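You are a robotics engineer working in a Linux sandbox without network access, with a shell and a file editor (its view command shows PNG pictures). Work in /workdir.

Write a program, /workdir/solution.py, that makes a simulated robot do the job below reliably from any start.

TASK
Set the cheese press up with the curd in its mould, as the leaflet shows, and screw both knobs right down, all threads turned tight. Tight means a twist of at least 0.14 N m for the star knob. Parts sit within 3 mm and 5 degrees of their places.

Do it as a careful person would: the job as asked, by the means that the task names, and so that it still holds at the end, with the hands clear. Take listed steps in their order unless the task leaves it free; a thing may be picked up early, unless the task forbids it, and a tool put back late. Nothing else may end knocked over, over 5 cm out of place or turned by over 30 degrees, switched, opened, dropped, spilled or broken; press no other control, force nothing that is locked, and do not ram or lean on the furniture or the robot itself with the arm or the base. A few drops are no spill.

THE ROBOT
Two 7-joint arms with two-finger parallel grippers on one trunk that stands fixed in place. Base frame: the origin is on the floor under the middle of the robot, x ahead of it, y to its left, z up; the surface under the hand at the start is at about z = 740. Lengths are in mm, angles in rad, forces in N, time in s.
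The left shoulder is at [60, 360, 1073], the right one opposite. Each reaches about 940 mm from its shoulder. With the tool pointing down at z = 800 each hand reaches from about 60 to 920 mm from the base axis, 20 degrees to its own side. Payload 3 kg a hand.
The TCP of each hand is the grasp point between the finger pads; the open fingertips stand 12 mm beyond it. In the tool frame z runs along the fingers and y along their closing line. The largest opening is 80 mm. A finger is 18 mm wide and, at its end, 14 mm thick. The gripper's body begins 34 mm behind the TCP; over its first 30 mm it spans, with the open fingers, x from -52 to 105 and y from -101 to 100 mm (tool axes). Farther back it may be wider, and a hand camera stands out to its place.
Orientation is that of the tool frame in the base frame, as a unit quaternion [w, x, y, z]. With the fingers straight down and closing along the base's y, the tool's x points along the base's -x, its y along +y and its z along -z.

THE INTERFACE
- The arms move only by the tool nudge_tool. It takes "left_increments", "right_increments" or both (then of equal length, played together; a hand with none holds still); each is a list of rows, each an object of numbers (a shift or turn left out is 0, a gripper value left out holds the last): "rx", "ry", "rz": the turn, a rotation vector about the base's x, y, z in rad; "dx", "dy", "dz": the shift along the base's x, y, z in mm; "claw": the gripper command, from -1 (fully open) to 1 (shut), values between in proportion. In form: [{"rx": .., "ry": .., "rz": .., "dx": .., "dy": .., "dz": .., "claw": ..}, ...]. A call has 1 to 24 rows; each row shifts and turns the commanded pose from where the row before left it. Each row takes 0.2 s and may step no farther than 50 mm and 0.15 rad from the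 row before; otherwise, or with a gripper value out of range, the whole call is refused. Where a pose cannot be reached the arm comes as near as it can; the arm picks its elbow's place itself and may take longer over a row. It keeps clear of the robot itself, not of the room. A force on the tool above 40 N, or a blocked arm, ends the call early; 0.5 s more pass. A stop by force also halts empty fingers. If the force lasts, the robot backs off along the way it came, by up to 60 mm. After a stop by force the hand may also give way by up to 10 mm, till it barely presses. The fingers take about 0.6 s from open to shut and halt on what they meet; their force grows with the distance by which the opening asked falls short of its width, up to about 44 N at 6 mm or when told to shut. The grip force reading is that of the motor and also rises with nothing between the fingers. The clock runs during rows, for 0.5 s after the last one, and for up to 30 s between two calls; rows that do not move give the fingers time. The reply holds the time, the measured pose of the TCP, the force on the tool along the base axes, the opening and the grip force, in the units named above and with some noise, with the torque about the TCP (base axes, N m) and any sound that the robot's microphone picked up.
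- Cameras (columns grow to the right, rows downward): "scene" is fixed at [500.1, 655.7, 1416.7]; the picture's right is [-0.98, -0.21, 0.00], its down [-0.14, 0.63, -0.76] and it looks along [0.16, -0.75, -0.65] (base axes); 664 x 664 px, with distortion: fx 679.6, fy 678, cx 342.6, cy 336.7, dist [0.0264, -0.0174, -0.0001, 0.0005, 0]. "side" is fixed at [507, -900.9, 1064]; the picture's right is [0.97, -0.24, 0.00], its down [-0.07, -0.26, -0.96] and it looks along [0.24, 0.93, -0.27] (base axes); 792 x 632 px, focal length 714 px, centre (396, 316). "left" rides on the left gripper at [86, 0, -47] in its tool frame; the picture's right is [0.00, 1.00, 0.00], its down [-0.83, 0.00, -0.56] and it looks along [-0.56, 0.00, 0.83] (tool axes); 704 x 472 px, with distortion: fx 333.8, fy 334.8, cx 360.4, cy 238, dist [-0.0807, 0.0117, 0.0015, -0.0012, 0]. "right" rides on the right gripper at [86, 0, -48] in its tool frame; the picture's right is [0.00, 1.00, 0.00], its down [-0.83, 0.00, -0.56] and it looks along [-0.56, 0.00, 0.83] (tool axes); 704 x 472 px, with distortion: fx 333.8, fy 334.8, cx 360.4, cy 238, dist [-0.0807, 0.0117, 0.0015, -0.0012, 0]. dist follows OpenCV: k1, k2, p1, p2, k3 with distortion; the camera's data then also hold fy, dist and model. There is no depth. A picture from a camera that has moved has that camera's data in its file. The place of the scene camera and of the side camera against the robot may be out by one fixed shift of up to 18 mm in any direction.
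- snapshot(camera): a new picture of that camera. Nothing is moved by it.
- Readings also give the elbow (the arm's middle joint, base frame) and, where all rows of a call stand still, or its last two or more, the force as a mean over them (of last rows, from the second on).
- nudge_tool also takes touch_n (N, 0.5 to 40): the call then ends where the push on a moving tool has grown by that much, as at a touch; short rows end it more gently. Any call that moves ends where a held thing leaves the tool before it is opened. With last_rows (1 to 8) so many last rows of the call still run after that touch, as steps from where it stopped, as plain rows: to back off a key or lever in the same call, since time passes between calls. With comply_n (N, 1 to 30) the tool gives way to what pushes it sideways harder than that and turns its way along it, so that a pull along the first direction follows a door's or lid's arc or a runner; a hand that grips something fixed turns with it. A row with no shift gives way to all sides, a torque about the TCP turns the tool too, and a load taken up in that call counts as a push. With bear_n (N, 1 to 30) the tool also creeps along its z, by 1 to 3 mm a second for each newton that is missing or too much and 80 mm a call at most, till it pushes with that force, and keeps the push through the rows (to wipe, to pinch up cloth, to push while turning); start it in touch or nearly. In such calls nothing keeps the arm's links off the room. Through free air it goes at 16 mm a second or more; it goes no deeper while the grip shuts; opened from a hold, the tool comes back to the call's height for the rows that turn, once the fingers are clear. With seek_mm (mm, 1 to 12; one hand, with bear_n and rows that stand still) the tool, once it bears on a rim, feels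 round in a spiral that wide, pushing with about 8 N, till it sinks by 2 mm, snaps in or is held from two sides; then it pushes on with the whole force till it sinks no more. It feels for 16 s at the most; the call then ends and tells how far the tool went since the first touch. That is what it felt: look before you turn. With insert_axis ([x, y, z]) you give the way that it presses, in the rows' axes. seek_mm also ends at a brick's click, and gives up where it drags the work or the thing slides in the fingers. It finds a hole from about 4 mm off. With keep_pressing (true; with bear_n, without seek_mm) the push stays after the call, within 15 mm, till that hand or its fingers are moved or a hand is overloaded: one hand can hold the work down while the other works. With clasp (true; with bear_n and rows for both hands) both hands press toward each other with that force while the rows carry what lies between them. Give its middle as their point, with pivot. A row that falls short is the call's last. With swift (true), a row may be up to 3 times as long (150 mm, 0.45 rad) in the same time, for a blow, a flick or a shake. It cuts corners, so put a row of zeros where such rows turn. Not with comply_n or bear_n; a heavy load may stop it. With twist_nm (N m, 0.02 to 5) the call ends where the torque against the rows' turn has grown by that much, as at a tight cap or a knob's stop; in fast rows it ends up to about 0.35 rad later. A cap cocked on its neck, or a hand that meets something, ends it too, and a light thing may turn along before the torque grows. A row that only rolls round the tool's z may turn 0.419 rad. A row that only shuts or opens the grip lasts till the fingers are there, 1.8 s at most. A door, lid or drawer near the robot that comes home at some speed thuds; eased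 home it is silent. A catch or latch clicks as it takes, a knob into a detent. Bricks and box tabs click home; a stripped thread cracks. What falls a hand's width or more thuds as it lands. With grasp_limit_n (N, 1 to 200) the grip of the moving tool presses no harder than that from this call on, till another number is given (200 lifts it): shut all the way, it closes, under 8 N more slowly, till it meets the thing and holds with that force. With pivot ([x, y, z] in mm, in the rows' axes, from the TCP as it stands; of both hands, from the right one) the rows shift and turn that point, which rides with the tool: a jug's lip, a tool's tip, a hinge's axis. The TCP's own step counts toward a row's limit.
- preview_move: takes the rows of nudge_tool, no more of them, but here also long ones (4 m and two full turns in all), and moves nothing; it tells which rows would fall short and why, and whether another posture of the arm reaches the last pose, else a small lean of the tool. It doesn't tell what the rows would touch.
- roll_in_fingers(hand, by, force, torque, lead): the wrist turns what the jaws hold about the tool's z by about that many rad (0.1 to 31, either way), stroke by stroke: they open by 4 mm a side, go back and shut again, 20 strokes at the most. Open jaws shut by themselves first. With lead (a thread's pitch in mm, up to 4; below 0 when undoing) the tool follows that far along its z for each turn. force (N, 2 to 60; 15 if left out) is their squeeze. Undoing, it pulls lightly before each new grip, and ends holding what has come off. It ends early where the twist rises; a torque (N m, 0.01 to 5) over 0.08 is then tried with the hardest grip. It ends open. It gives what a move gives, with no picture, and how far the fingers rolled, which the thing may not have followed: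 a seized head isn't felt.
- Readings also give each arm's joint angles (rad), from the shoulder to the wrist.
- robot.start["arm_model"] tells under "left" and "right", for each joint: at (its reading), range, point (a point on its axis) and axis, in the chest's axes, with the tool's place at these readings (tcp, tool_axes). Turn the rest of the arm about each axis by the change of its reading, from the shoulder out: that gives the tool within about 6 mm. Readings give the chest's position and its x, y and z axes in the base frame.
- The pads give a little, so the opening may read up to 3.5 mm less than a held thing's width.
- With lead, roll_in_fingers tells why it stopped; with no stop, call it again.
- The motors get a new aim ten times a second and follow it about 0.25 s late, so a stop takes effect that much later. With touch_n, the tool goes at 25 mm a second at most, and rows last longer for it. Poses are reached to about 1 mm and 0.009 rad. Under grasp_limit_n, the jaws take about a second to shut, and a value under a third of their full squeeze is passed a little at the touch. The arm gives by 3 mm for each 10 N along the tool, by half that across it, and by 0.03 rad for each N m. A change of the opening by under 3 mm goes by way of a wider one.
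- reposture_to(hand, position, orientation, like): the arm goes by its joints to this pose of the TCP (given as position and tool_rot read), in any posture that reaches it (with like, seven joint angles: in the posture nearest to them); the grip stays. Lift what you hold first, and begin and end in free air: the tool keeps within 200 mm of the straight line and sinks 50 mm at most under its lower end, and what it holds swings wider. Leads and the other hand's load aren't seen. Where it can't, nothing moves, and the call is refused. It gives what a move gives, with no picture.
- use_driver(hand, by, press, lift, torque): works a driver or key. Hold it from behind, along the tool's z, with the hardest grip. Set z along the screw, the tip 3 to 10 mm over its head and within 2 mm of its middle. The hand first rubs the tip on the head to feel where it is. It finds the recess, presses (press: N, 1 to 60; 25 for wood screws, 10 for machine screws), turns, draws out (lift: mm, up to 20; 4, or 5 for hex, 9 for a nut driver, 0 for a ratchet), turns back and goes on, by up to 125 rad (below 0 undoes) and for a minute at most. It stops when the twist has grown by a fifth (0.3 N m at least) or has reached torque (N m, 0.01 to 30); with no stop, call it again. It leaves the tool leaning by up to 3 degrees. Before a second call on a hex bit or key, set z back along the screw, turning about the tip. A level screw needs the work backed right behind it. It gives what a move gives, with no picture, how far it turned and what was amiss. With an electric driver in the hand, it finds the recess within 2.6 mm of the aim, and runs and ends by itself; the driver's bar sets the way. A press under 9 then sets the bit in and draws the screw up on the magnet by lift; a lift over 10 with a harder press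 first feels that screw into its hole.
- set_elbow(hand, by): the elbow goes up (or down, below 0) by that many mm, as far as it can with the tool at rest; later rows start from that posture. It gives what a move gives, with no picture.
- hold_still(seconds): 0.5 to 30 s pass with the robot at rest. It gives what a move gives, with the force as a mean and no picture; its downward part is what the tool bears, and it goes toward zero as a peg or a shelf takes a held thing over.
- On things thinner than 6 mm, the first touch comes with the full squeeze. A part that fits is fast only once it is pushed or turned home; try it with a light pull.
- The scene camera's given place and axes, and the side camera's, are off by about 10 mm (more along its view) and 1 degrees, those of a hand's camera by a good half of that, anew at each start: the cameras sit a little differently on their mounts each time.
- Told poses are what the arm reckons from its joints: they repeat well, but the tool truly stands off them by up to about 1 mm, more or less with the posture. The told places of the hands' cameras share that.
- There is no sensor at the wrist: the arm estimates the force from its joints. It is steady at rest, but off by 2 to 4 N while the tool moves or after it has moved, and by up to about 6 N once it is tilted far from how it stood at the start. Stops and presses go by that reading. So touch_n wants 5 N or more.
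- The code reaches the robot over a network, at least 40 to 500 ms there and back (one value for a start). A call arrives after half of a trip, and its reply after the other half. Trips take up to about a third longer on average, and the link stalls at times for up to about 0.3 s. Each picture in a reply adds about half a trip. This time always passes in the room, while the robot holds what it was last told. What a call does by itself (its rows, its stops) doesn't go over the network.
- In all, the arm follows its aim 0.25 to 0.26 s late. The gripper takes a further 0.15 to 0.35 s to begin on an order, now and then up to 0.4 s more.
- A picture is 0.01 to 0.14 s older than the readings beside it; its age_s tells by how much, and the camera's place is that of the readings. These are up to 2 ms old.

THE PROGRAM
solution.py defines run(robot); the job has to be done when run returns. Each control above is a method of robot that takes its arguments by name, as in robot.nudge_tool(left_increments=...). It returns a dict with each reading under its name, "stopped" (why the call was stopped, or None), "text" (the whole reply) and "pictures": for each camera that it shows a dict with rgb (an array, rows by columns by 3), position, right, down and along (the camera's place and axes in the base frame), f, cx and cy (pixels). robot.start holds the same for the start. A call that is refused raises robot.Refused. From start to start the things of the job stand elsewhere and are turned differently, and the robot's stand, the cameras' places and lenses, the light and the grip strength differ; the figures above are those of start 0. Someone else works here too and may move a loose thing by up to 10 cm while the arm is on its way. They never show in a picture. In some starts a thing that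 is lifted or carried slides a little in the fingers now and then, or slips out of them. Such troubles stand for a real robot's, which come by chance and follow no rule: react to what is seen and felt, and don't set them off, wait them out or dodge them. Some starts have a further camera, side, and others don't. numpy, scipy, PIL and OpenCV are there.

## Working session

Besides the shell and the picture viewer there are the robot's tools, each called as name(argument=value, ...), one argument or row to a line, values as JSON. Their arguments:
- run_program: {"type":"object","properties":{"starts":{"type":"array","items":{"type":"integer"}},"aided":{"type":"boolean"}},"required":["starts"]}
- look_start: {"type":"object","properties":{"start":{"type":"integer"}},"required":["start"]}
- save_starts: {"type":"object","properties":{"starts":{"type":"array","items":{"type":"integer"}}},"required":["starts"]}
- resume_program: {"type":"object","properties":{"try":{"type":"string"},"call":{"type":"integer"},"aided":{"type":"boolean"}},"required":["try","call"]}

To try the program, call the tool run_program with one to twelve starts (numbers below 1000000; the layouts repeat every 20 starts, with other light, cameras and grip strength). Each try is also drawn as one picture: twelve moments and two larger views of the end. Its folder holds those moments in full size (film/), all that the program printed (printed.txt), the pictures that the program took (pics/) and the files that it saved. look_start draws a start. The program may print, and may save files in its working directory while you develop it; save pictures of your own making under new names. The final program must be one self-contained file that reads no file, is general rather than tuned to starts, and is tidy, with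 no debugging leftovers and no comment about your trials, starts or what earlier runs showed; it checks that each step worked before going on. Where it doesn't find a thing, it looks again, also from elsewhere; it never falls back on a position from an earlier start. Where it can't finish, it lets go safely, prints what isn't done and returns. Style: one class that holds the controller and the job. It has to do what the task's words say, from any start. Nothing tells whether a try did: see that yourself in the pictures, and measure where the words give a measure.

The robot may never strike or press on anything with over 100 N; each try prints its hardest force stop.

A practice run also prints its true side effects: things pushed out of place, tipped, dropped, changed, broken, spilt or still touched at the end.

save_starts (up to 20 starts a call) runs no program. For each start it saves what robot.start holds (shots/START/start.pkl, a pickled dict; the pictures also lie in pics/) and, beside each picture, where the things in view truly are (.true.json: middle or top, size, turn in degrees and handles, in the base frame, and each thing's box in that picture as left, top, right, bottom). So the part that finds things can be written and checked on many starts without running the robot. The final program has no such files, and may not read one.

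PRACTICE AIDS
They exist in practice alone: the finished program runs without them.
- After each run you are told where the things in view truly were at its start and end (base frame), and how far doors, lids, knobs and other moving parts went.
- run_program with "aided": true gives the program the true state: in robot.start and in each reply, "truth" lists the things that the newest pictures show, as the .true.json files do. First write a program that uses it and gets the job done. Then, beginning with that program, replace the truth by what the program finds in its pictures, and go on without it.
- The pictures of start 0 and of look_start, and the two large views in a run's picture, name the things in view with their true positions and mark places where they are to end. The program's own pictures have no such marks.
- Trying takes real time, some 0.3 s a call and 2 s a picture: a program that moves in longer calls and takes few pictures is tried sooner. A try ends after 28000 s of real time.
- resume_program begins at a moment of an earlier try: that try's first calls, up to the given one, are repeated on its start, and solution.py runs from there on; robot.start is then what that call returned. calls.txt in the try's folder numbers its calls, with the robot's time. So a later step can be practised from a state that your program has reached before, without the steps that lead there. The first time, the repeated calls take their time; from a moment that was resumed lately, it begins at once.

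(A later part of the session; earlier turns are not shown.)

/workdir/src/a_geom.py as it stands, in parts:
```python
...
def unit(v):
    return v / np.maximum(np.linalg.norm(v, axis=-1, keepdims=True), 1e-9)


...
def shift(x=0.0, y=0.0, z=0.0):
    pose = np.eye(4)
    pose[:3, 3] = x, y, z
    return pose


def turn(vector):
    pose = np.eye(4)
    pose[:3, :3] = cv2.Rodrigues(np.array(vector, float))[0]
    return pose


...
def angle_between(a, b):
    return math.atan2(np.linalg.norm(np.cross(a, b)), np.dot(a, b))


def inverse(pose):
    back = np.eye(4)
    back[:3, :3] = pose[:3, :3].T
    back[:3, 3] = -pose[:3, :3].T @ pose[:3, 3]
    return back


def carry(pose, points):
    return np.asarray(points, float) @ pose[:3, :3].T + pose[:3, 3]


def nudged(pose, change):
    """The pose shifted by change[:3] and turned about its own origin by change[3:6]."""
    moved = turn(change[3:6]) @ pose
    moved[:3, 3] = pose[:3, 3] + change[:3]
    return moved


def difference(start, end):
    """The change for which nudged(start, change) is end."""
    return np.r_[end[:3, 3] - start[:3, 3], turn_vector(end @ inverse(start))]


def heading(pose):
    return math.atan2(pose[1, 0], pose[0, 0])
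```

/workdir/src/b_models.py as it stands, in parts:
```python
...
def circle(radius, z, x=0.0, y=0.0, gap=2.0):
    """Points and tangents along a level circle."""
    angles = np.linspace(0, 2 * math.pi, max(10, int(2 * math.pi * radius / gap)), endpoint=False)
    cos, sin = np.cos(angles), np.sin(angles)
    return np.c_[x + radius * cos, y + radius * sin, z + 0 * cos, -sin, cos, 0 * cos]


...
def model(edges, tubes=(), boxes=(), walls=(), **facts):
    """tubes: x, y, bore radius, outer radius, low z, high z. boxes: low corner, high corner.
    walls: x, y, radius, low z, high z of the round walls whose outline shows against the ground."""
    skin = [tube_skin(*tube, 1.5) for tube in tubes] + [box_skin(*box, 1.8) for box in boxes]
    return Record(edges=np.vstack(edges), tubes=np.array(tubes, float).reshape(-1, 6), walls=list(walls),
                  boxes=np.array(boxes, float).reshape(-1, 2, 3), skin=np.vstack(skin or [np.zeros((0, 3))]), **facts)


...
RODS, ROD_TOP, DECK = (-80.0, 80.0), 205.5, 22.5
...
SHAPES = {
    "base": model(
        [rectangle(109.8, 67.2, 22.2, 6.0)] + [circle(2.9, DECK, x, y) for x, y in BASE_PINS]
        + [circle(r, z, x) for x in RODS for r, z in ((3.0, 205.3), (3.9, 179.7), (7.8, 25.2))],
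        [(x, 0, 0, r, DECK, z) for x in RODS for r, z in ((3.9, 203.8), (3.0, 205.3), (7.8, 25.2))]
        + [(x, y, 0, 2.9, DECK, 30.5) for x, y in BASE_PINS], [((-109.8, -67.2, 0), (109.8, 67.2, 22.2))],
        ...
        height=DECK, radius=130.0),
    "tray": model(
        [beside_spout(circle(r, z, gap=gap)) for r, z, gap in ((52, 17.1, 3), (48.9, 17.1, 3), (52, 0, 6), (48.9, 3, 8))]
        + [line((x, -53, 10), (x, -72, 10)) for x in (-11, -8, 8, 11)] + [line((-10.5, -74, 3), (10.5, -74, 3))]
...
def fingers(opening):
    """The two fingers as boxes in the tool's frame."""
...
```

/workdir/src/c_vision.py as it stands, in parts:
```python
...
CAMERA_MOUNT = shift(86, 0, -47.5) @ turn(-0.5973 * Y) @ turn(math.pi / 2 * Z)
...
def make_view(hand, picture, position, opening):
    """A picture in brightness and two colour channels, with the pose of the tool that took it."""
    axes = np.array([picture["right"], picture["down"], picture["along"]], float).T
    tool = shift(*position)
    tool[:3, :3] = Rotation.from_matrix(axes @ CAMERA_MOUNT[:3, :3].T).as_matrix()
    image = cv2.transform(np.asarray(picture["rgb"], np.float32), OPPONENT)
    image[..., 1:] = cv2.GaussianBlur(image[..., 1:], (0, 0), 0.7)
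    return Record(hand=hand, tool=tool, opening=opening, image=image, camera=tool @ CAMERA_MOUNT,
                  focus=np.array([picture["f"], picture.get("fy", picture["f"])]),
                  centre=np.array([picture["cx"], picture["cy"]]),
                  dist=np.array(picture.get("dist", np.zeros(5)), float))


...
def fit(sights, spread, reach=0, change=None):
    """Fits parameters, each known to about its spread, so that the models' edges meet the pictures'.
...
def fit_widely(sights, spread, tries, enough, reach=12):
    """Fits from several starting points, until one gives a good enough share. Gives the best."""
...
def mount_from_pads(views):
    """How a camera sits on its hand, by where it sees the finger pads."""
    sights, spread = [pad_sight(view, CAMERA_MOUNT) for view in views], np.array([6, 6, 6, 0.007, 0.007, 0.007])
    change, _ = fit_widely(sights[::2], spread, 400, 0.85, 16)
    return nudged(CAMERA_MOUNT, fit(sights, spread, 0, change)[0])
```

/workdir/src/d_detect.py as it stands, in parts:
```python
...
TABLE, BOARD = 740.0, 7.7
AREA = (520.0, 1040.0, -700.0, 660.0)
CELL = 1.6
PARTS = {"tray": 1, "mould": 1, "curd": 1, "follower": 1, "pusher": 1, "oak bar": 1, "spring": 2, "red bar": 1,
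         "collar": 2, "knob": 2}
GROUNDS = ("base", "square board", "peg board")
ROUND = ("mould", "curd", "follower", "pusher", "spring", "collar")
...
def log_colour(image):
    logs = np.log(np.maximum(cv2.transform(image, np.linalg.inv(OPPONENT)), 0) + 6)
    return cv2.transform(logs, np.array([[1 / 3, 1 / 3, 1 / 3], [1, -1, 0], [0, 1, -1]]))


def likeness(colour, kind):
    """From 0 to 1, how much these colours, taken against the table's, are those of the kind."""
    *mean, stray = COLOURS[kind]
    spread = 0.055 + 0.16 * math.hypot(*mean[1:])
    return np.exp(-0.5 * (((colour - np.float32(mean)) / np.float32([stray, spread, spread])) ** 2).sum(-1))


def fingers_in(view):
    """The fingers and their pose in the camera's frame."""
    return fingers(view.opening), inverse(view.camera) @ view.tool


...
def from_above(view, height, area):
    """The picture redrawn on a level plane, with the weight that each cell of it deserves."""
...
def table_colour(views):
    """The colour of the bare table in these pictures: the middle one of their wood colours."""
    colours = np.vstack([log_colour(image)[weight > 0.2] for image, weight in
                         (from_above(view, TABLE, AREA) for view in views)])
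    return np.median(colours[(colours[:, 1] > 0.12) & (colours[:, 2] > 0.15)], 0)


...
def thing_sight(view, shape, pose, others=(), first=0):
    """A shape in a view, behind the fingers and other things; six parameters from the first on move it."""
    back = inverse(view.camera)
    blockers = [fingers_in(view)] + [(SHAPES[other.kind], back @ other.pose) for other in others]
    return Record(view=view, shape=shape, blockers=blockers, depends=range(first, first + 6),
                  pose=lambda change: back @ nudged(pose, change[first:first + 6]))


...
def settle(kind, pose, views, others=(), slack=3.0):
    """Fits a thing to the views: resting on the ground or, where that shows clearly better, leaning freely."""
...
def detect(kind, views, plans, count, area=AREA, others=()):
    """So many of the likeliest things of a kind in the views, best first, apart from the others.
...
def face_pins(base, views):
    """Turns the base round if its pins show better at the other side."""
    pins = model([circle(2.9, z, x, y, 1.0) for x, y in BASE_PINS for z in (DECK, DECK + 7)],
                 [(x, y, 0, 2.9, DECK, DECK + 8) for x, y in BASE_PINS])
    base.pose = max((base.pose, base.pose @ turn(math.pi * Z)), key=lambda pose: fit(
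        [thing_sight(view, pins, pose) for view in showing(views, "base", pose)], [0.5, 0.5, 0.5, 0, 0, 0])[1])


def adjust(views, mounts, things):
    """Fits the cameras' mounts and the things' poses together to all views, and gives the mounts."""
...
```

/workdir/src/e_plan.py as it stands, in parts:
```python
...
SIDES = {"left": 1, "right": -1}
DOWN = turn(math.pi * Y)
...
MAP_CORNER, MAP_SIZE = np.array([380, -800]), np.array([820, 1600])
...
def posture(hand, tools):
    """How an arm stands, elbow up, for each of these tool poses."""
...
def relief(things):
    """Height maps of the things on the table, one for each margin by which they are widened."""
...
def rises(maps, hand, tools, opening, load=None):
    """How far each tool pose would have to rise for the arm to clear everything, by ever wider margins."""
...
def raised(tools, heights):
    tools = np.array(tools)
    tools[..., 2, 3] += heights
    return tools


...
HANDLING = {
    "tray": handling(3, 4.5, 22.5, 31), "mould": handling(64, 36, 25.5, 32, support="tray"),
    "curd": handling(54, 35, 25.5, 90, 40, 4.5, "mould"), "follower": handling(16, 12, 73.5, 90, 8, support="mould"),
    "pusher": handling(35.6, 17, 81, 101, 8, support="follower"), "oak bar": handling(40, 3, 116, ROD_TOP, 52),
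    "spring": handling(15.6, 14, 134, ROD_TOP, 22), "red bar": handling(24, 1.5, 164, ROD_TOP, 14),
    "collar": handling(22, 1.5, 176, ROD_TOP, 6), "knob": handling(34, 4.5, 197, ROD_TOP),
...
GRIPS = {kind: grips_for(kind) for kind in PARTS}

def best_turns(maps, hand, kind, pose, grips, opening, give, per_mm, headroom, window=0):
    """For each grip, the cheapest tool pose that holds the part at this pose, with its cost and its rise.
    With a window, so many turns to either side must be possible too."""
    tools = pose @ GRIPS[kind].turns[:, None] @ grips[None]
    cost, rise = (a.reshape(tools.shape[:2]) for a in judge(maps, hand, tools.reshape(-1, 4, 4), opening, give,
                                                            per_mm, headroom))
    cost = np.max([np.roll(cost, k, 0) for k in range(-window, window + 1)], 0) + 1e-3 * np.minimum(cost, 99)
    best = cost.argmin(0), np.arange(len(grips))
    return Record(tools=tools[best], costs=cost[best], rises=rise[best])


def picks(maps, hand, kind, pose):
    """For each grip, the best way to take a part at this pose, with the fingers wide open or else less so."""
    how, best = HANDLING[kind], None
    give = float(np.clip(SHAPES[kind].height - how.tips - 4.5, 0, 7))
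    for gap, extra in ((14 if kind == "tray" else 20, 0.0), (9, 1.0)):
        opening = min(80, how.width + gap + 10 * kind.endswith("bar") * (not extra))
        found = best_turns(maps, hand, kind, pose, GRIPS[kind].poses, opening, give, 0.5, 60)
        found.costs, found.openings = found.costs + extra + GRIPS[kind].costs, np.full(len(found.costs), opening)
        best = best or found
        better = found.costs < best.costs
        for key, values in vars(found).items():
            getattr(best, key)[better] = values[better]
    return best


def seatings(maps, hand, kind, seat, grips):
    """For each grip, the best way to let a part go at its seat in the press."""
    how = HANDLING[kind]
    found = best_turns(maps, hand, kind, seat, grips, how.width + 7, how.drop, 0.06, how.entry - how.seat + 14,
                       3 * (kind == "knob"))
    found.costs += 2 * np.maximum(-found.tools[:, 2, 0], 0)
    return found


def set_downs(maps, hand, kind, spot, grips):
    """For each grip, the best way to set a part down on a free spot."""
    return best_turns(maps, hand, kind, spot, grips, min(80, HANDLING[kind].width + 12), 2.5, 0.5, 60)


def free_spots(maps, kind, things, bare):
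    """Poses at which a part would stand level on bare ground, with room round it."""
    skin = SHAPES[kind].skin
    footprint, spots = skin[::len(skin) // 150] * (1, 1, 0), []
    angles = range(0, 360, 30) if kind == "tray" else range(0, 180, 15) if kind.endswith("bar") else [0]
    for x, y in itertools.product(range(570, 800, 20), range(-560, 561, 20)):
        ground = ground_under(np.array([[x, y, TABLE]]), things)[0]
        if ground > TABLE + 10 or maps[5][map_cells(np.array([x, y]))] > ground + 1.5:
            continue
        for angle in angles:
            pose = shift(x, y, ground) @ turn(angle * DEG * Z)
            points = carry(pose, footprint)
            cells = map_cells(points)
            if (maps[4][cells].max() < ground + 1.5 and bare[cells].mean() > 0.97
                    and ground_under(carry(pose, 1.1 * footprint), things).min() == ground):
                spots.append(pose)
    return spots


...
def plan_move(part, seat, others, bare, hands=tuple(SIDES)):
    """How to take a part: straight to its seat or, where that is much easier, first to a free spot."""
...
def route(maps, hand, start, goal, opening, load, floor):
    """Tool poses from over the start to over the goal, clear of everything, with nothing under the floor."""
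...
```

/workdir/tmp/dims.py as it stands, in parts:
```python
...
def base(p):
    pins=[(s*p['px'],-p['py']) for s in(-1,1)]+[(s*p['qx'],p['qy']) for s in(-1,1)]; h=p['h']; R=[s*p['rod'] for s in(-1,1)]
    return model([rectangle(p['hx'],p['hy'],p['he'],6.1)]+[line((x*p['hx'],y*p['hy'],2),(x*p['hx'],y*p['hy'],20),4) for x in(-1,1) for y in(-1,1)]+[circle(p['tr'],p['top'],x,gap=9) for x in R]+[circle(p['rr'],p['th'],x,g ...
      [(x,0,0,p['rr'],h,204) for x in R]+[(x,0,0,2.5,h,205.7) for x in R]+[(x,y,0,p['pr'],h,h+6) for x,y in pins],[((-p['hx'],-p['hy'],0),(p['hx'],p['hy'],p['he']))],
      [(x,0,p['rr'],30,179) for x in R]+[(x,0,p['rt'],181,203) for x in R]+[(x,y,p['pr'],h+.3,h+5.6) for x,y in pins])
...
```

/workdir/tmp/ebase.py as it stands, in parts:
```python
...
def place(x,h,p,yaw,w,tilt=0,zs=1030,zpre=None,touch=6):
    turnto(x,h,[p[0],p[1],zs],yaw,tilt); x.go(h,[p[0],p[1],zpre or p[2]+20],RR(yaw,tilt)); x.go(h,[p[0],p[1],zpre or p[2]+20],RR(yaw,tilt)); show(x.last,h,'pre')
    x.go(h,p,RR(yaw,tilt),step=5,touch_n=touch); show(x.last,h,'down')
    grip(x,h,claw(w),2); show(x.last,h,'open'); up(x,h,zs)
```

```bash
cd /workdir && python3 - <<'EOF'
import re
p='src/b_models.py'; s=open(p).read()
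s=s.replace('''    "tray": model(
        [beside''','''    "rod top": model([circle(3.0, 205.3, gap=0.8), circle(3.9, 203.8, gap=0.8), circle(3.9, 179.7, gap=1.0)],
                     [(0, 0, 0, 3.9, 150, 203.8), (0, 0, 0, 3.0, 150, 205.3)],
                     walls=[(0, 0, 3.9, 181, 203), (0, 0, 3.9, 160, 179)], height=ROD_TOP, radius=4.0),
    "tray": model(
        [beside''')
open(p,'w').write(s)
p='src/d_detect.py'; s=open(p).read()
s+='''

def clasped(kind, grip):
    """A part's pose in the tool's frame as the shut pads square it: a frame between the pads, and the part in that."""
    pads = carry(inverse(grip), 5 * Z)
    middle = np.array([pads[0] * kind.endswith("bar"), 0, pads[2]])
    frame, axis = shift(*carry(grip, middle)), unit(grip[:3, 2] * (1, 0, 1))
    frame[:3, :3] = np.c_[np.cross(Y, axis), Y, axis]
    frame[1, 3] = math.copysign(50.5, frame[1, 3]) if kind == "tray" else 0
    spin = heading(inverse(frame) @ grip)
    if kind.endswith("bar"):
        spin = math.pi * round(spin / math.pi)
    return frame, turn(spin * Z) @ shift(*-middle)


def fit_held(view, kind, grip):
    """A held part's pose in the tool's frame, near the one that it had, and how well it shows there."""
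    frame, local = clasped(kind, grip)
    frame_seen = inverse(view.camera) @ view.tool @ frame
    sights = [Record(view=view, shape=SHAPES[kind], blockers=[fingers_in(view)], depends=range(6),
                     pose=lambda change: frame_seen @ nudged(np.eye(4), change) @ local)]
    spin = {"tray": 0.04, "knob": 0.1}.get(kind, 0.0 if kind in ROUND else 0.006)
    spread = np.array([1.5, 0.4, 1.5, 0.03 if kind == "tray" else 0.008, 0.04, spin])
    change, share = fit_widely(sights, spread, 3, 0.62)
    if share < 0.55:
        slid = fit_widely(sights, spread * (3, 1, 3, 1, 3, 2), 25, 0.62, 16)
        change, share = slid if slid[1] > share + 0.05 else (change, share)
    return frame @ nudged(np.eye(4), change) @ local, share


def fit_standing(views, kind, pose, others, spread, tries=3, enough=0.5):
    """A thing's pose near the given one, behind the others and what the hand held, and how well it shows there."""
    sights = [thing_sight(view, SHAPES[kind], pose, [*others, *view.load]) for view in views]
    change, share = fit_widely(sights, np.array(spread, float), tries, enough, 12 if tries > 1 else 0)
    return nudged(pose, change), share


def fit_rod_tops(views, base, rods):
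    """The base's pose, shifted so that the tops of these rods are just where the views show them."""
    sights = []
    for view, x in itertools.product(views, rods):
        sights.append(thing_sight(view, SHAPES["rod top"], base, view.load))
        sights[-1].pose = lambda change, pose=sights[-1].pose, x=x: pose(change) @ shift(x)
    change, share = fit(sights, [0.7, 0.7, 0.5, 0, 0, 0.003 * (len(rods) - 1)])
    return nudged(base, change), share
'''
open(p,'w').write(s)
p='src/c_vision.py'; s=open(p).read()
s=s.replace("opening=opening, image=image, camera=tool @ CAMERA_MOUNT,","opening=opening, image=image, camera=tool @ CAMERA_MOUNT, load=[],")
open(p,'w').write(s)
p='src/e_plan.py'; s=open(p).read()
s=s.replace('''def best_turns(maps, hand, kind, pose, grips, opening, give, per_mm, headroom, window=0):
    """For each grip, the cheapest tool pose that holds the part at this pose, with its cost and its rise.
    With a window, so many turns to either side must be possible too."""
    tools = pose @ GRIPS[kind].turns[:, None] @ grips[None]''','''def best_turns(maps, hand, poses, grips, opening, give, per_mm, headroom, window=0):
    """For each grip, the cheapest tool pose that holds a part at one of these poses, with its cost and its rise.
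    With a window, so many poses to either side must be possible too."""
    tools = poses[:, None] @ grips[None]''')
s=s.replace('''    give = float(np.clip(SHAPES''','''    poses = pose @ GRIPS[kind].turns[::6 if kind == "knob" else 1]
    give = float(np.clip(SHAPES''')
s=s.replace("best_turns(maps, hand, kind, pose, GRIPS[kind].poses, opening","best_turns(maps, hand, poses, GRIPS[kind].poses, opening")
s=s.replace('''best_turns(maps, hand, kind, seat, grips, how.width + 7, how.drop, 0.06, how.entry - how.seat + 14,
                       3 * (kind == "knob"))''','''best_turns(maps, hand, seat @ GRIPS[kind].turns, grips, how.width + 7, how.drop, 0.06,
                       how.entry - how.seat + 14, 3 * (kind == "knob"))''')
s=s.replace("best_turns(maps, hand, kind, spot, grips, min(80","best_turns(maps, hand, spot @ GRIPS[kind].turns, grips, min(80")
s=s.replace('''def free_spots(''','''def bare_ground(views, things):
    """A map of where the views show the bare table, or a board or a part lies."""
    seen = 0
    for view in views:
        image, weight = from_above(view, TABLE, AREA)
        seen = np.maximum(seen, likeness(log_colour(image) - view.table, "table") * (weight > 0.05))
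    to_map = np.float32([[0, CELL, AREA[2] - MAP_CORNER[1]], [CELL, 0, AREA[0] - MAP_CORNER[0]]])
    bare = cv2.warpAffine(np.uint8(cv2.blur(seen, (5, 5)) > 0.25), to_map, tuple(int(n) for n in MAP_SIZE[::-1]))
    bare.ravel()[relief(things)[0] > TABLE + 1] = 1
    return cv2.morphologyEx(bare, cv2.MORPH_CLOSE, np.ones((15, 15), np.uint8)).ravel() > 0


def free_spots(''')
open(p,'w').write(s)
EOF
cat > src/f_job.py <<'EOF'


# ---------------------------------------------------------------- the controller and the job

STEPS = [("tray", 0), ("mould", 0), ("curd", 0), ("follower", 0), ("pusher", 0), ("oak bar", 0),
         *[("spring", x) for x in RODS], ("red bar", 0), *[("collar", x) for x in RODS], *[("knob", x) for x in RODS]]
# Where the left hand's camera stands for the survey, its heading and its lean; the right one's are mirrored.
SURVEY = [((590, 10, 1090), 0.35, 0.3), ((600, 230, 1090), -0.6, 0.3), ((730, 300, 1040), 0.0, 0.12),
          ((600, 460, 1090), 0.0, 0.3)]
PARKING = (490, 540, 1040)
PITCH = 1.5


def rows_through(poses, step, swing=0.14):
    """The rows that lead through these poses, none longer than step or turning more than swing."""
    rows = []
    for start, end in zip(poses, poses[1:]):
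        change = difference(start, end)
        count = math.ceil(max(np.linalg.norm(change[:3]) / step, np.linalg.norm(change[3:]) / swing, 0.1))
        rows += [dict(zip(("dx", "dy", "dz", "rx", "ry", "rz"), map(float, change / count)))] * count
    return rows


def claw(opening):
    return {"claw": float(np.clip(1 - opening / 40, -1, 1))}


def sure(thing):
    return thing.share > 0.42 and thing.colour > 0.1


class CheesePress:
    """Drives the two arms and does the job. A step that goes wrong raises RuntimeError and is tried again."""

    def __init__(self, robot):
        self.robot, self.reading = robot, robot.start
        self.mounts, self.table_colours = {}, {}
        self.things, self.fitted = [], []
        self.base = self.bare = self.held = self.busy = None

    # ---- moving

    def tool(self, hand):
        w, *vector = self.reading[hand + "_tool_rot"]
        pose = shift(*self.reading[hand + "_position"])
        pose[:3, :3] = Rotation.from_quat([*vector, w]).as_matrix()
        return pose

    def width(self, hand):
        return self.reading[hand + "_grip_width"]

    def play(self, hand, rows, **options):
        """Plays the rows and tells whether they ran to their end."""
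        for first in range(0, len(rows), 24):
            self.reading = self.robot.nudge_tool(**{hand + "_increments": rows[first:first + 24]}, **options)
            if self.reading["stopped"]:
                return False
        return True

    def move(self, hand, *poses, step=30.0):
        if not self.play(hand, rows_through([self.tool(hand), *poses], step)):
            raise RuntimeError(f"the {hand} arm was stopped: {self.reading['stopped']}")

    def feel(self, hand, goal, step=5.0, force=8.0):
        """Moves slowly, stops at a touch, and tells whether the way was free."""
        return self.play(hand, rows_through([self.tool(hand), goal], step, 0.05), touch_n=force)

    def creep(self, hand, goal):
        if not self.feel(hand, goal, 10.0):
            raise RuntimeError(f"the {hand} hand met something: {self.reading['stopped']}")

    def open_to(self, hand, opening):
        self.play(hand, [claw(opening)])

    def shut(self, hand, force):
        self.play(hand, [claw(0)], grasp_limit_n=force)

    def others(self, *parts):
        return [thing for thing in self.things if not any(thing is part for part in parts)]

    def travel(self, hand, goal):
        """Goes clear of everything to a pose straight over the goal, with the other arm out of the way."""
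        if self.busy not in (None, hand):
            self.park(self.busy)
        self.busy = hand
        others, load = self.others(self.held and self.held.part), None
        if self.held:
            skin = SHAPES[self.held.part.kind].skin
            load = carry(self.held.grip, skin[::len(skin) // 400 + 1])
        floor = TABLE + 28 + max([30] + [SHAPES[thing.kind].height for thing in others if thing.kind in PARTS
                                         and not any(thing is part for part in self.fitted)])
        tools = route(relief(others), hand, self.tool(hand), goal, self.width(hand), load, floor)
        self.move(hand, tools[0], *tools[2:-1:2], tools[-1])

    def park(self, hand):
        goal = shift(*PARKING * np.array([1, SIDES[hand], 1])) @ DOWN
        self.travel(hand, goal)
        self.busy = None

    # ---- looking

    def look(self, hand):
        self.reading = self.robot.hold_still(seconds=0.5)
        picture = self.robot.snapshot(camera=hand)["pictures"][hand]
        view = make_view(hand, picture, self.reading[hand + "_position"], self.width(hand) + bool(self.held))
        if hand in self.mounts:
            view.camera, view.table = view.tool @ self.mounts[hand], self.table_colours[hand]
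        return view

    def sweep_table(self, hand):
        """Pictures of that hand's half of the table."""
        views, side = [], SIDES[hand]
        for (x, y, z), yaw, lean in SURVEY:
            axes = turn(side * yaw * Z) @ turn(lean * Y) @ DOWN
            self.travel(hand, shift(x, side * y, z) @ axes @ shift(*-CAMERA_MOUNT[:3, 3]))
            views.append(self.look(hand))
        return views

    def survey(self):
        """Finds every thing, and how the cameras sit on the hands."""
        views = []
        self.park("right")
        for hand in SIDES:
            own = self.sweep_table(hand)
            self.mounts[hand] = mount_from_pads(own)
            for view in own:
                view.camera = view.tool @ self.mounts[hand]
            self.table_colours[hand] = table_colour(own)
            for view in own:
                view.table = self.table_colours[hand]
            views += own
        plans = {}
        for kind in (*GROUNDS, "leaflet", *PARTS):
            self.things += detect(kind, views, plans, PARTS.get(kind, 1), others=self.things)
        self.base = self.things[0]
        face_pins(self.base, views)
        self.mounts = adjust(views, self.mounts, [t for t in self.things if t.kind != "leaflet" and t.share > 0.5])
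        for view in views:
            view.camera = view.tool @ self.mounts[view.hand]
        self.bare = bare_ground(views, self.things)

    def search(self, part):
        """Looks for a part that is not where it was, first with the nearer hand."""
        views, others = [], self.others(part)
        for hand in sorted(SIDES, key=lambda hand: -SIDES[hand] * part.pose[1, 3]):
            if self.busy:
                self.open_to(self.busy, 80)
            self.open_to(hand, 80)
            views += self.sweep_table(hand)
            for found in filter(sure, detect(part.kind, views, {}, 1, others=others)):
                part.pose = found.pose
                return
        raise RuntimeError(f"the {part.kind} is nowhere to be seen")

    def look_with_load(self, hand):
        """A view, and from it how the held part now sits in the fingers."""
        view, held = self.look(hand), self.held
        grip, share = fit_held(view, held.part.kind, held.grip)
        held.part.pose = view.tool @ grip
        if share < 0.35:
            raise RuntimeError(f"the {held.part.kind} does not show in the fingers")
        held.grip, view.load = grip, [Record(kind=held.part.kind, pose=held.part.pose)]
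        return view

    def support(self, kind):
        return next(thing for thing in (self.base, *self.fitted) if thing.kind == HANDLING[kind].support)

    def seat(self, kind, x):
        """The pose of a part at home in the press."""
        support = self.support(kind)
        under = HANDLING[support.kind].seat if support is not self.base else 0
        return shift(*carry(support.pose, (x, 0, HANDLING[kind].seat - under))) @ turn(heading(self.base.pose) * Z)

    def shift_press(self, pose):
        """Takes a new pose for the base, and carries the fitted parts along."""
        change = pose @ inverse(self.base.pose)
        for thing in (self.base, *self.fitted):
            thing.pose = change @ thing.pose

    def sight_press(self, views, kind, x):
        """Measures where the press stands, and then the very thing that the part goes into or over."""
        pose, share = fit_standing(views, "base", self.base.pose, self.fitted, [1.5, 1.5, 0.7, 0.001, 0.001, 0.01])
        if share < 0.3:
            raise RuntimeError("the base does not show where it was")
        self.shift_press(shift(*pose[:3, 3]) @ turn(heading(pose) * Z))
        support = self.support(kind)
        if HANDLING[kind].entry == ROD_TOP:
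            self.shift_press(fit_rod_tops(views, self.base.pose, [x] if x else RODS)[0])
        elif support is not self.base:
            support.pose = fit_standing(views, support.kind, support.pose, [self.base, *self.fitted[:-2]],
                                        [1, 1, 0.5, 0.001, 0.001, 0.01 * (support.kind == "tray")], 1)[0]

    # ---- taking and leaving parts

    def holding(self):
        hand, kind = self.held.hand, self.held.part.kind
        return -(10 if kind == "curd" else 4.5) < self.width(hand) - HANDLING[kind].width < 3.5 and self.width(hand) > 0.4

    def take(self, part, plan):
        """Looks at the part from close by and, if it lies as planned, takes it. Tells whether it did."""
        hand, planned, views = plan.hand, part.pose, []
        self.travel(hand, raised(plan.tool, 75))
        self.open_to(hand, plan.opening)
        for height in (75, 42):
            tool = part.pose @ inverse(planned) @ plan.tool
            self.creep(hand, raised(tool, height))
            views.append(self.look(hand))
            found = settle(part.kind, part.pose, views, self.others(part))
            if not sure(found):
                self.search(part)
                return False
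            part.pose = found.pose
            if np.abs(difference(planned, part.pose) / (5, 5, 4, 0.1, 0.1, 0.3)).max() > 1:
                return False
        tool = part.pose @ inverse(planned) @ plan.tool
        self.creep(hand, raised(tool, 35))
        self.creep(hand, tool)
        frame, local = clasped(part.kind, inverse(self.tool(hand)) @ part.pose)
        self.shut(hand, HANDLING[part.kind].force)
        self.held = Record(hand=hand, part=part, grip=frame @ local)
        if not self.holding():
            raise RuntimeError(f"the fingers missed the {part.kind}")
        self.move(hand, raised(self.tool(hand), 25), step=8)
        self.look_with_load(hand)
        return True

    def let_go(self, gap):
        held, hand = self.held, self.held.hand
        held.part.pose, self.held = self.tool(hand) @ held.grip, None
        self.open_to(hand, HANDLING[held.part.kind].width + gap)

    def set_down(self, spot):
        """Puts the held part on a free spot."""
        hand, part = self.held.hand, self.held.part
        way = set_downs(relief(self.others(part)), hand, part.kind, spot, inverse(self.held.grip)[None])
        spot = way.tools[0] @ self.held.grip
        self.travel(hand, raised(way.tools[0], 30))
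        self.creep(hand, raised(way.tools[0], 20))
        self.look_with_load(hand)
        self.feel(hand, raised(spot @ inverse(self.held.grip), way.rises[0] + 0.5), 3.0, 6.0)
        self.let_go(12)
        self.move(hand, raised(self.tool(hand), 35), step=12)

    def insert(self, x):
        """Brings the held part over its place, lines it up by sight and lowers it home."""
        hand, part = self.held.hand, self.held.part
        kind, how = part.kind, HANDLING[part.kind]
        maps = relief(self.others(part))
        way = seatings(maps, hand, kind, self.seat(kind, x), inverse(self.held.grip)[None])
        if not np.isfinite(way.costs[0]):
            raise RuntimeError(f"the {kind} can't be fitted the way it is held")
        spin = inverse(self.seat(kind, x)) @ way.tools[0] @ self.held.grip

        def over(height, aside=(0, 0)):
            tool = raised(self.seat(kind, x) @ spin @ inverse(self.held.grip), height - how.seat)
            return nudged(tool, np.r_[aside @ unit(tool[:3, :2].T * (1, 1, 0)), 0, 0, 0])

        top = max(how.entry, how.seat + way.rises[0])
        stops = [(top + 45, (20, 55)), (top + 25, (20, -55))] if kind.endswith("bar") else [(top + 45, (0, 0))]
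        self.travel(hand, over(*stops[0]))
        views = []
        if self.tool(hand)[2, 3] > over(*stops[0])[2, 3] + 25:
            views.append(self.look_with_load(hand))
            self.sight_press(views, kind, x)
        for stop in [*stops, (top + 9, (0, 0))]:
            self.move(hand, raised(over(*stop), max(0, self.tool(hand)[2, 3] - over(*stop)[2, 3])), step=15)
            self.creep(hand, over(*stop))
            views.append(self.look_with_load(hand))
            self.sight_press(views[-3:], kind, x)
        for _ in range(3):
            self.creep(hand, over(top + 4))
            rise = float(np.clip(rises(relief(self.others(part)), hand, over(how.seat)[None], how.width + 7)[1, 0],
                                 0.3 if kind in ("tray", "mould") else 1.2, way.rises[0] + 3))
            goal = how.seat + (-3 if kind == "knob" else rise)
            if self.feel(hand, over(max(goal, how.entry - 8)), 2.0, 6.0):
                self.feel(hand, over(goal), 4.0)
            if self.tool(hand)[2, 3] < over(min(max(goal, how.seat) + 3, how.entry - 3))[2, 3]:
                return
            self.move(hand, raised(self.tool(hand), over(top + 7)[2, 3] - self.tool(hand)[2, 3]), step=10)
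            views.append(self.look_with_load(hand))
            self.sight_press(views[-3:], kind, x)
        raise RuntimeError(f"the {kind} does not go in")

    def check_seated(self, hand, part, x):
        """Backs off and looks whether the part sits at its place."""
        kind = part.kind
        self.creep(hand, raised(self.tool(hand), 35))
        views = [self.look(hand)]
        seat = self.seat(kind, x)
        seat = shift(*seat[:3, 3]) @ turn(heading(part.pose) * Z)
        spin = 0 if kind in ROUND else 0.02
        pose, share = fit_standing(views, kind, seat, [self.base, *self.fitted], [1, 1, 1.5, 0.01, 0.01, spin])
        part.pose, part.share = pose, share
        self.fitted.append(part)

    def screw_down(self, x):
        raise SystemExit

    def fit_part(self, kind, x):
        """One attempt at a step, or at a leg of it. Tells whether the step is done."""
        seat = self.seat(kind, x)
        if not self.held:
            part = min((thing for thing in self.others(*self.fitted) if thing.kind == kind),
                       key=lambda thing: np.linalg.norm((thing.pose - seat)[:2, 3]))
            plan = plan_move(part, seat, self.others(part), self.bare)
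            if not np.isfinite(plan.cost):
                raise RuntimeError(f"there is no way to take the {kind}")
            if not self.take(part, plan):
                return False
            if plan.spot is not None:
                self.set_down(plan.spot)
                return False
        hand, part = self.held.hand, self.held.part
        self.insert(x)
        if kind == "knob":
            self.screw_down(x)
        self.let_go(7)
        self.check_seated(hand, part, x)
        return True

    def recover(self):
        if self.held and not self.holding():
            part, self.held = self.held.part, None
            self.search(part)

    def run(self):
        self.survey()
        for kind, x in STEPS:
            setbacks = 0
            while True:
                try:
                    if self.fit_part(kind, x):
                        break
                except RuntimeError as trouble:
                    print("Setback:", trouble)
                    setbacks += 1
                    if setbacks > 2:
                        return
                    self.recover()
        self.park(self.busy)


def run(robot):
    CheesePress(robot).run()
EOF
cat > src/z_debug.py <<'EOF'


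# ---------------------------------------------------------------- practice only
import pickle, time, traceback, copy, base64, zlib
np.set_printoptions(suppress=True, precision=2, linewidth=220)
_LOG = open("log.txt", "w")
_D = Record(calls=0, job=None, looks=[], t0=time.process_time())


def _log(*a):
    print(f"[{_D.calls}]", *a, file=_LOG, flush=True)


def _fmt(pose):
    return f"{pose[:3, 3].round(1)} h{heading(pose) / DEG:.1f} t{angle_between(pose[:3, 2], Z) / DEG:.1f}"


def _dif(a, b):
    d = difference(a, b)
    return f"{d[:3].round(2)}{(d[3:] / DEG).round(1)}"


class _Spy:
    def __init__(self, robot):
        self.robot, self.start = robot, robot.start

    def __getattr__(self, name):
        def call(**k):
            r = getattr(self.robot, name)(**k)
            _D.calls += 1
            extra = [l for l in r.get("text", "").split("\n") if not l.startswith(("left", "right", "chest", "time"))]
            if name not in ("snapshot",) and (r.get("stopped") or any("heard" in l for l in extra)):
                h = "left" if "left_increments" in k or k.get("hand") == "left" else "right"
                _log("  !", name, r.get("stopped"), [l for l in extra if "heard" in l], r[h + "_position"], "F", r[h + "_contact_force"], "w", r[h + "_grip_width"])
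            return r
        return call


def _wrapf(name, say):
    f = globals()[name]

    def g(*a, **k):
        r = f(*a, **k)
        _log("   ", name, say(r, *a, **k))
        return r
    globals()[name] = g


def _wrapm(name, before=None, after=None):
    f = getattr(CheesePress, name)

    def g(self, *a, **k):
        if before:
            before(self, *a, **k)
        r = f(self, *a, **k)
        if after:
            after(self, r, *a, **k)
        return r
    setattr(CheesePress, name, g)


def _state(self):
    return copy.deepcopy({k: v for k, v in vars(self).items() if k not in ("robot", "reading", "bare")})


def _looked(self, view, hand):
    _D.looks.append(dict(call=_D.calls, view={k: v for k, v in vars(view).items() if k != "image"}, state=_state(self)))


def _arrived(self, r, hand, *poses, **k):
    e = difference(poses[-1], self.tool(hand))
    if (np.linalg.norm(e[:3]) > 2 or np.linalg.norm(e[3:]) > 0.02) and not self.reading["stopped"]:
        a = posture(hand, poses[-1][None])
        _log("  short", hand, _dif(poses[-1], self.tool(hand)), "goal", poses[-1][:3, 3], "stretch", a.stretch, "roll", a.roll, "q", self.reading[hand + "_joint angles"])


def _surveyed(self, r):
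    for t in self.things:
        _log("   ", t.kind, _fmt(t.pose), f"{t.share:.2f} {t.colour:.2f}")
    for h, m in self.mounts.items():
        _log("   ", h, _dif(CAMERA_MOUNT, m))
    cv2.imwrite("bare.png", self.bare.reshape(MAP_SIZE).astype(np.uint8) * 255)


_settle = settle
_wrapf("fit_held", lambda r, view, kind, grip: f"{kind} {r[1]:.2f} {_dif(grip, r[0])}")
_wrapf("fit_standing", lambda r, views, kind, pose, *a, **k: f"{kind} n{len(views)} {r[1]:.2f} {_dif(pose, r[0])}")
_wrapf("fit_rod_tops", lambda r, views, base, rods: f"{r[1]:.2f} {_dif(base, r[0])}")
_wrapf("plan_move", lambda r, part, *a, **k: f"{part.kind} {r.hand} cost {r.cost:.1f} lean {math.asin(np.clip((inverse(part.pose) @ r.tool)[2, 0], -1, 1)) / DEG:.0f} open {r.opening} spot {None if r.spot is None else _fmt(r.spot)}")
_wrapf("detect", lambda r, kind, *a, **k: f"{kind} " + "; ".join(f"{_fmt(t.pose)} {t.share:.2f} {t.colour:.2f}" for t in r)) if False else None
_wrapf("sure", lambda r, t: f"{t.kind} {_fmt(t.pose)} {t.share:.2f} {t.colour:.2f} {r}")
_wrapm("look", after=_looked)
_wrapm("move", after=_arrived)
_wrapm("feel", after=lambda self, r, hand, goal, *a, **k: _arrived(self, r, hand, goal))
_wrapm("survey", after=_surveyed)
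_wrapm("shut", after=lambda self, r, hand, force: _log("    shut w", self.width(hand), "g", self.reading[hand + "_grip_force"]))
_wrapm("let_go", before=lambda self, gap: _log("    let go", _fmt(inverse(self.base.pose) @ self.tool(self.held.hand) @ self.held.grip), "F", self.reading[self.held.hand + "_contact_force"]))
_wrapm("fit_part", before=lambda self, kind, x: (_log(f"== {kind} {x} t={self.reading['time']} cpu={time.process_time() - _D.t0:.0f}"), _D.looks.append(dict(call=_D.calls, state=_state(self)))))
_wrapm("insert", before=lambda self, x: _log("  insert"), after=lambda self, r, x: _D.looks.append(dict(call=_D.calls, state=_state(self))))
_wrapm("search", before=lambda self, part, *a: _log("  search", part.kind))
_print = print


def print(*a, **k):
    if "file" not in k:
        _log("PRINT", *a)
    _print(*a, **k)


def run(robot):
    job = _D.job = CheesePress(_Spy(robot))
    try:
        _main(job) if "_main" in globals() else job.run()
    except BaseException:
        print(traceback.format_exc()[-1500:])
    finally:
        _log("end t", job.reading["time"], "cpu", time.process_time() - _D.t0)
        pickle.dump(dict(looks=_D.looks, bare=None if job.bare is None else np.packbits(job.bare)), open("looks.pkl", "wb"))
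EOF
cat > build.sh <<'EOF'
#!/bin/bash
# build.sh [final | extra files...]
cd /workdir
if [ "$1" = final ]; then cat src/[a-y]_*.py > solution.py; else cat src/[a-z]_*.py "$@" > solution.py; fi
python3 -c "import ast;ast.parse(open('solution.py').read())" && wc -l solution.py
EOF
chmod +x build.sh; ./build.sh; python3 tmp/plan1.py 0
```

```text
1542 solution.py
0 6s tra:L6@770,260>L2 mou:L6<-18@790,240>L0 cur:L2d30 fol:L0d5 pus:L2<-6 oak:R12<27@570,240>L4<9d30 spr:R1d15 spr:R1<6d16 red:R0 col:R0<6 col:R0 kno:R2<6 kno:R2
```

```bash
cd /workdir && python3 - <<'EOF'
p='src/f_job.py'; s=open(p).read()
s=s.replace('''        floor = TABLE + 28 + max([30] + [SHAPES[thing.kind].height for thing in others if thing.kind in PARTS
                                         and not any(thing is part for part in self.fitted)])
''','''        loose = [SHAPES[thing.kind].height for thing in self.others(*self.fitted) if thing.kind in PARTS]
        floor = TABLE + 28 + max([30, *loose] if self.base else [ROD_TOP])
''')
open(p,'w').write(s)
EOF
./build.sh
```

```text
1542 solution.py
```

run_program(
  starts=[0],
)

```text
start 0: the program ran to its end; ended at 336 s after 179 calls; force stops 0; side effects: press curd is still touched; picture: runs/008_start0/film.png
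truly, at the start (base frame, mm): cheese press base middle [603.0, -19.0, 843.0], turned 90.0 degrees; whey tray middle [799.0, 290.0, 757.0], turned -92.0 degrees; cheese mould middle [858.0, 148.0, 780.0], turned 25.0 degrees; fresh curd middle [676.0, 321.0, 772.0], turned -92.0 degrees; cheese follower middle [568.0, 177.0, 754.0], turned -90.0 degrees; pusher block middle [797.0, 57.0, 757.0], turned -50.0 degrees; oak pressure bar middle [922.0, -325.0, 755.0], turned -175.0 degrees; red cross bar middle [785.0, -315.0, 754.0], turned -90.0 degrees; press spring middle [836.0, -440.0, 755.0], turned -116.0 degrees; brass collar middle [672.0, -203.0, 752.0], turned -93.0 degrees; press spring middle [565.0, -230.0, 755.0], turned 175.0 degrees; brass collar middle [718.0, -263.0, 752.0], turned 156.0 degrees; star knob middle [570.0, -176.0, 749.0], turned -163.0 degrees; star knob middle [611.0, -274.0, 750.0], turned 174.0 degrees; press spring board middle [750.0, -315.0, 750.0], turned -90.0 degrees; cheese mould board middle [749.0, 237.0, 744.0], turned -92.0 degrees
truly, at the end (base frame, mm): cheese press base middle [603.0, -19.0, 843.0], turned 90.0 degrees; whey tray middle [614.0, -19.0, 773.0], turned 90.0 degrees; cheese mould middle [603.0, -20.0, 800.0], turned -75.0 degrees; fresh curd middle [597.0, -11.0, 867.0], turned -153.0 degrees; cheese follower middle [568.0, 177.0, 754.0], turned -90.0 degrees; pusher block middle [797.0, 57.0, 757.0], turned -50.0 degrees; oak pressure bar middle [922.0, -325.0, 755.0], turned -175.0 degrees; red cross bar middle [785.0, -315.0, 754.0], turned -90.0 degrees; press spring middle [836.0, -440.0, 755.0], turned -116.0 degrees; brass collar middle [672.0, -203.0, 752.0], turned -93.0 degrees; press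 spring middle [565.0, -230.0, 755.0], turned 175.0 degrees; brass collar middle [718.0, -263.0, 752.0], turned 156.0 degrees; star knob middle [570.0, -176.0, 749.0], turned -163.0 degrees; star knob middle [611.0, -274.0, 750.0], turned 174.0 degrees; cheese mould board middle [749.0, 237.0, 744.0], turned -92.0 degrees; press spring board middle [750.0, -315.0, 750.0], turned -90.0 degrees
Setback: the curd does not go in
Setback: the curd can't be fitted the way it is held
Setback: the curd can't be fitted the way it is held
```

```bash
cd /workdir; cat runs/008_start0/log.txt
```

```text
[27]     base [602.4 -18.8 740.6] h89.8 t0.1 0.73 0.75
[27]     square board [748.3 236.4 738.3] h-1.7 t0.1 0.76 0.71
[27]     peg board [ 749.6 -315.1  739. ] h-90.0 t0.1 0.83 0.63
[27]     leaflet [918.8 -62.  742.9] h-0.0 t57.4 0.69 0.59
[27]     tray [809.9 289.4 748.1] h-91.7 t0.2 0.73 0.70
[27]     mould [857.7 148.2 746.8] h-0.0 t0.1 0.69 0.73
[27]     curd [675.6 320.4 747.5] h0.0 t0.2 0.55 0.51
[27]     follower [567.7 176.7 740.1] h-0.0 t0.3 0.68 0.65
[27]     pusher [797.   56.9 739.3] h0.0 t0.2 0.71 0.34
[27]     oak bar [ 921.6 -324.8  745.7] h5.4 t3.5 0.71 0.63
[27]     spring [ 835.9 -439.7  739.9] h0.0 t0.2 0.75 0.41
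[27]     spring [ 565.1 -230.2  739.8] h-0.0 t0.4 0.75 0.39
[27]     red bar [ 784.9 -315.1  747.6] h-89.9 t0.2 0.85 0.52
[27]     collar [ 671.7 -203.2  747.8] h-0.0 t0.1 0.77 0.23
[27]     collar [ 717.8 -263.   747.7] h0.0 t0.1 0.72 0.25
[27]     knob [ 570.  -175.7  739.7] h-12.6 t0.1 0.78 0.33
[27]     knob [ 612.7 -274.2  740.5] h-35.7 t8.3 0.72 0.33
[27]     left [ 1.15 -0.13  2.69][-0.1 -0.2 -0.4]
[27]     right [1.34 2.4  0.82][-0.2 -0.4  0.1]
[27] == tray 0 t=49.7 cpu=28
[27]     plan_move tray left cost 5.8 lean -0 open 17 spot [790.  280.  747.7] h120.0 t0.0
[34]     sure tray [810.2 289.1 747.9] h-91.7 t0.1 0.84 0.76 True
[37]     sure tray [810.1 289.2 748.1] h-91.7 t0.1 0.82 0.72 True
[40]     shut w 2.5 g 44.0
[43]     fit_held tray 0.81 [ 0.17 -0.59  0.31][ 0.1 -0.1 -0.3]
[48]     fit_held tray 0.81 [0.01 0.01 0.11][0.1 0.  0.1]
[49]     let go [ 299.5 -187.4    8.5] h30.5 t0.3 F [0.5, -1.3, 0.8]
[51] == tray 0 t=124.3 cpu=30
[51]     plan_move tray left cost 1.6 lean -0 open 17 spot None
[57]     sure tray [791.5 279.7 747.9] h120.5 t0.1 0.83 0.66 True
[60]     sure tray [791.6 279.8 748. ] h120.4 t0.1 0.82 0.66 True
[63]     shut w 2.5 g 43.5
[66]     fit_held tray 0.77 [-0.44 -0.62  0.03][0.3 0.  0.5]
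[66]   insert
[69]     fit_held tray 0.83 [-0.05  0.02  0.11][ 0.1 -0.   0. ]
[69]     fit_standing base n1 0.84 [-0.75 -0.5  -0.35][ 0.1  0.  -0.1]
[73]     fit_held tray 0.79 [ 0.05 -0.1  -0.03][0.1 0.  0.1]
[73]     fit_standing base n2 0.80 [ 0.06 -0.15  0.14][-0.   0.1  0. ]
[77]     fit_held tray 0.83 [-0.01  0.03  0.02][-0.  -0.  -0.2]
[77]     fit_standing base n3 0.77 [ 0.14  0.06 -0.14][ 0.   0.1 -0. ]
[80]     let go [-0.7 -0.1 24. ] h-0.2 t0.1 F [-1.0, 0.0, 2.5]
[84]     fit_standing tray n1 0.84 [ 0.44 -0.2   1.4 ][0.1 0.1 0.2]
[84] == mould 0 t=179.8 cpu=31
[84]     plan_move mould left cost 5.5 lean -18 open 80 spot [790.  240.  747.7] h0.0 t0.0
[89]     sure mould [857.8 147.9 747.2] h-0.0 t0.1 0.78 0.60 True
[92]     sure mould [857.8 147.9 747.3] h0.0 t0.1 0.76 0.58 True
[95]     shut w 63.0 g 43.9
[98]     fit_held mould 0.86 [ 0.1  -0.16  0.19][ 0.2  0.2 -0.1]
[102]     fit_held mould 0.88 [ 0.01 -0.01  0.03][ 0.  0. -0.]
[103]     let go [ 260.1 -186.8    7.7] h-100.0 t0.4 F [-1.2, 0.3, 1.5]
[105] == mould 0 t=217.5 cpu=32
[105]     plan_move mould left cost 0.1 lean -0 open 80 spot None
[110]     sure mould [790.2 240.1 747.3] h-10.3 t0.1 0.76 0.71 True
[113]     sure mould [790.2 240.1 747.2] h-10.3 t0.1 0.73 0.67 True
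[116]     shut w 63.0 g 43.8
[119]     fit_held mould 0.67 [ 0.04 -0.13  0.28][ 0.3  0.2 -0. ]
[119]   insert
[122]     fit_held mould 0.75 [0.03 0.01 0.01][-0.  0. -0.]
[122]     fit_standing base n1 0.84 [ 0.14  0.3  -0.04][0.1 0.1 0. ]
[122]     fit_standing tray n1 0.88 [-0.03 -0.34 -0.11][-0.   0.   0.1]
[126]     fit_held mould 0.76 [ 0. -0.  0.][-0.  0. -0.]
[126]     fit_standing base n2 0.83 [-0.   -0.16 -0.16][ 0.1 -0.   0. ]
[126]     fit_standing tray n2 0.87 [-0.    0.08  0.23][-0.  0.  0.]
[130]     fit_held mould 0.75 [0.01 0.   0.  ][-0.  0. -0.]
[130]     fit_standing base n3 0.82 [0.06 0.01 0.19][ 0.  0. -0.]
[130]     fit_standing tray n3 0.86 [-0.01  0.03 -0.03][-0.  0.  0.]
[133]     let go [-1.  -0.4 27.7] h170.0 t0.3 F [0.1, 1.0, 0.1]
[137]     fit_standing mould n1 0.74 [-0.82 -0.28  0.11][ 0.  0. -0.]
[137] == curd 0 t=265.9 cpu=33
[137]     plan_move curd left cost 1.8 lean -0 open 74 spot None
[143]     sure curd [676.4 320.3 747.4] h0.0 t0.2 0.67 0.41 True
[146]     sure curd [676.5 320.2 747.3] h0.0 t0.3 0.64 0.39 True
[149]     shut w 49.0 g 2.5
[152]     fit_held curd 0.38 [-15.32  -0.25   7.03][ 0.8 -4.  -0. ]
[152]   insert
[158]     fit_held curd 0.41 [ 0.58  0.39 -0.21][-0.7  0.4 -0. ]
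[158]     fit_standing base n1 0.82 [-0.18  0.02  0.15][0.1 0.  0. ]
[158]     fit_standing mould n1 0.69 [0.08 0.02 0.13][ 0.1  0.  -0. ]
[162]     fit_held curd 0.42 [-0.1  -0.09  0.04][ 0.2 -0.   0. ]
[162]     fit_standing base n2 0.83 [ 0.01  0.03 -0.1 ][ 0.1  0.1 -0. ]
[162]     fit_standing mould n2 0.72 [-0.04  0.06  0.13][0.1 0.  0. ]
[165]   ! nudge_tool stopped in row 6 (left hand): the force on the tool changed by as much as was asked; the commanded pose now lies on the row's line, as far along as the tool got [] [596.0, -11.3, 868.6] F [0.2, 1.1, -0.2] w 46.2
[168]     fit_held curd 0.50 [ 3.28 -0.14  1.27][-0.  15.3  0. ]
[168]     fit_standing base n3 0.82 [ 0.01  0.03 -0.1 ][0.1 0.1 0. ]
[168]     fit_standing mould n3 0.64 [ 0.1   0.09 -0.12][0. 0. 0.]
[171]   ! nudge_tool stopped in row 5 (left hand): the force on the tool changed by as much as was asked; the commanded pose now lies on the row's line, as far along as the tool got [] [590.4, -0.9, 867.9] F [-0.9, 1.2, -1.0] w 44.2
[174]     fit_held curd 0.53 [19.48  0.21 -8.15][-0.1 14.9  0.1]
[174]     fit_standing base n3 0.81 [ 0.04  0.02 -0.03][ 0.1  0.1 -0. ]
[174]     fit_standing mould n3 0.58 [0.22 0.   0.68][-0.1 -0.   0. ]
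[176]   ! nudge_tool stopped in row 5 (left hand): the force on the tool changed by as much as was asked; the commanded pose now lies on the row's line, as far along as the tool got [] [594.6, -8.1, 878.6] F [-1.6, -1.7, -0.3] w 44.2
[179]     fit_held curd 0.48 [-0.14  1.02  0.08][-0. -0.  0.]
[179]     fit_standing base n3 0.79 [ 0.13 -0.03  0.24][ 0. -0.  0.]
[179]     fit_standing mould n3 0.64 [ 0.4  -0.37 -0.58][-0.1  0.   0. ]
[179] PRINT Setback: the curd does not go in
[179] == curd 0 t=335.6 cpu=36
[179]   insert
[179] PRINT Setback: the curd can't be fitted the way it is held
[179] == curd 0 t=335.6 cpu=36
[179]   insert
[179] PRINT Setback: the curd can't be fitted the way it is held
[179] end t 335.6 cpu 36.173832391
```

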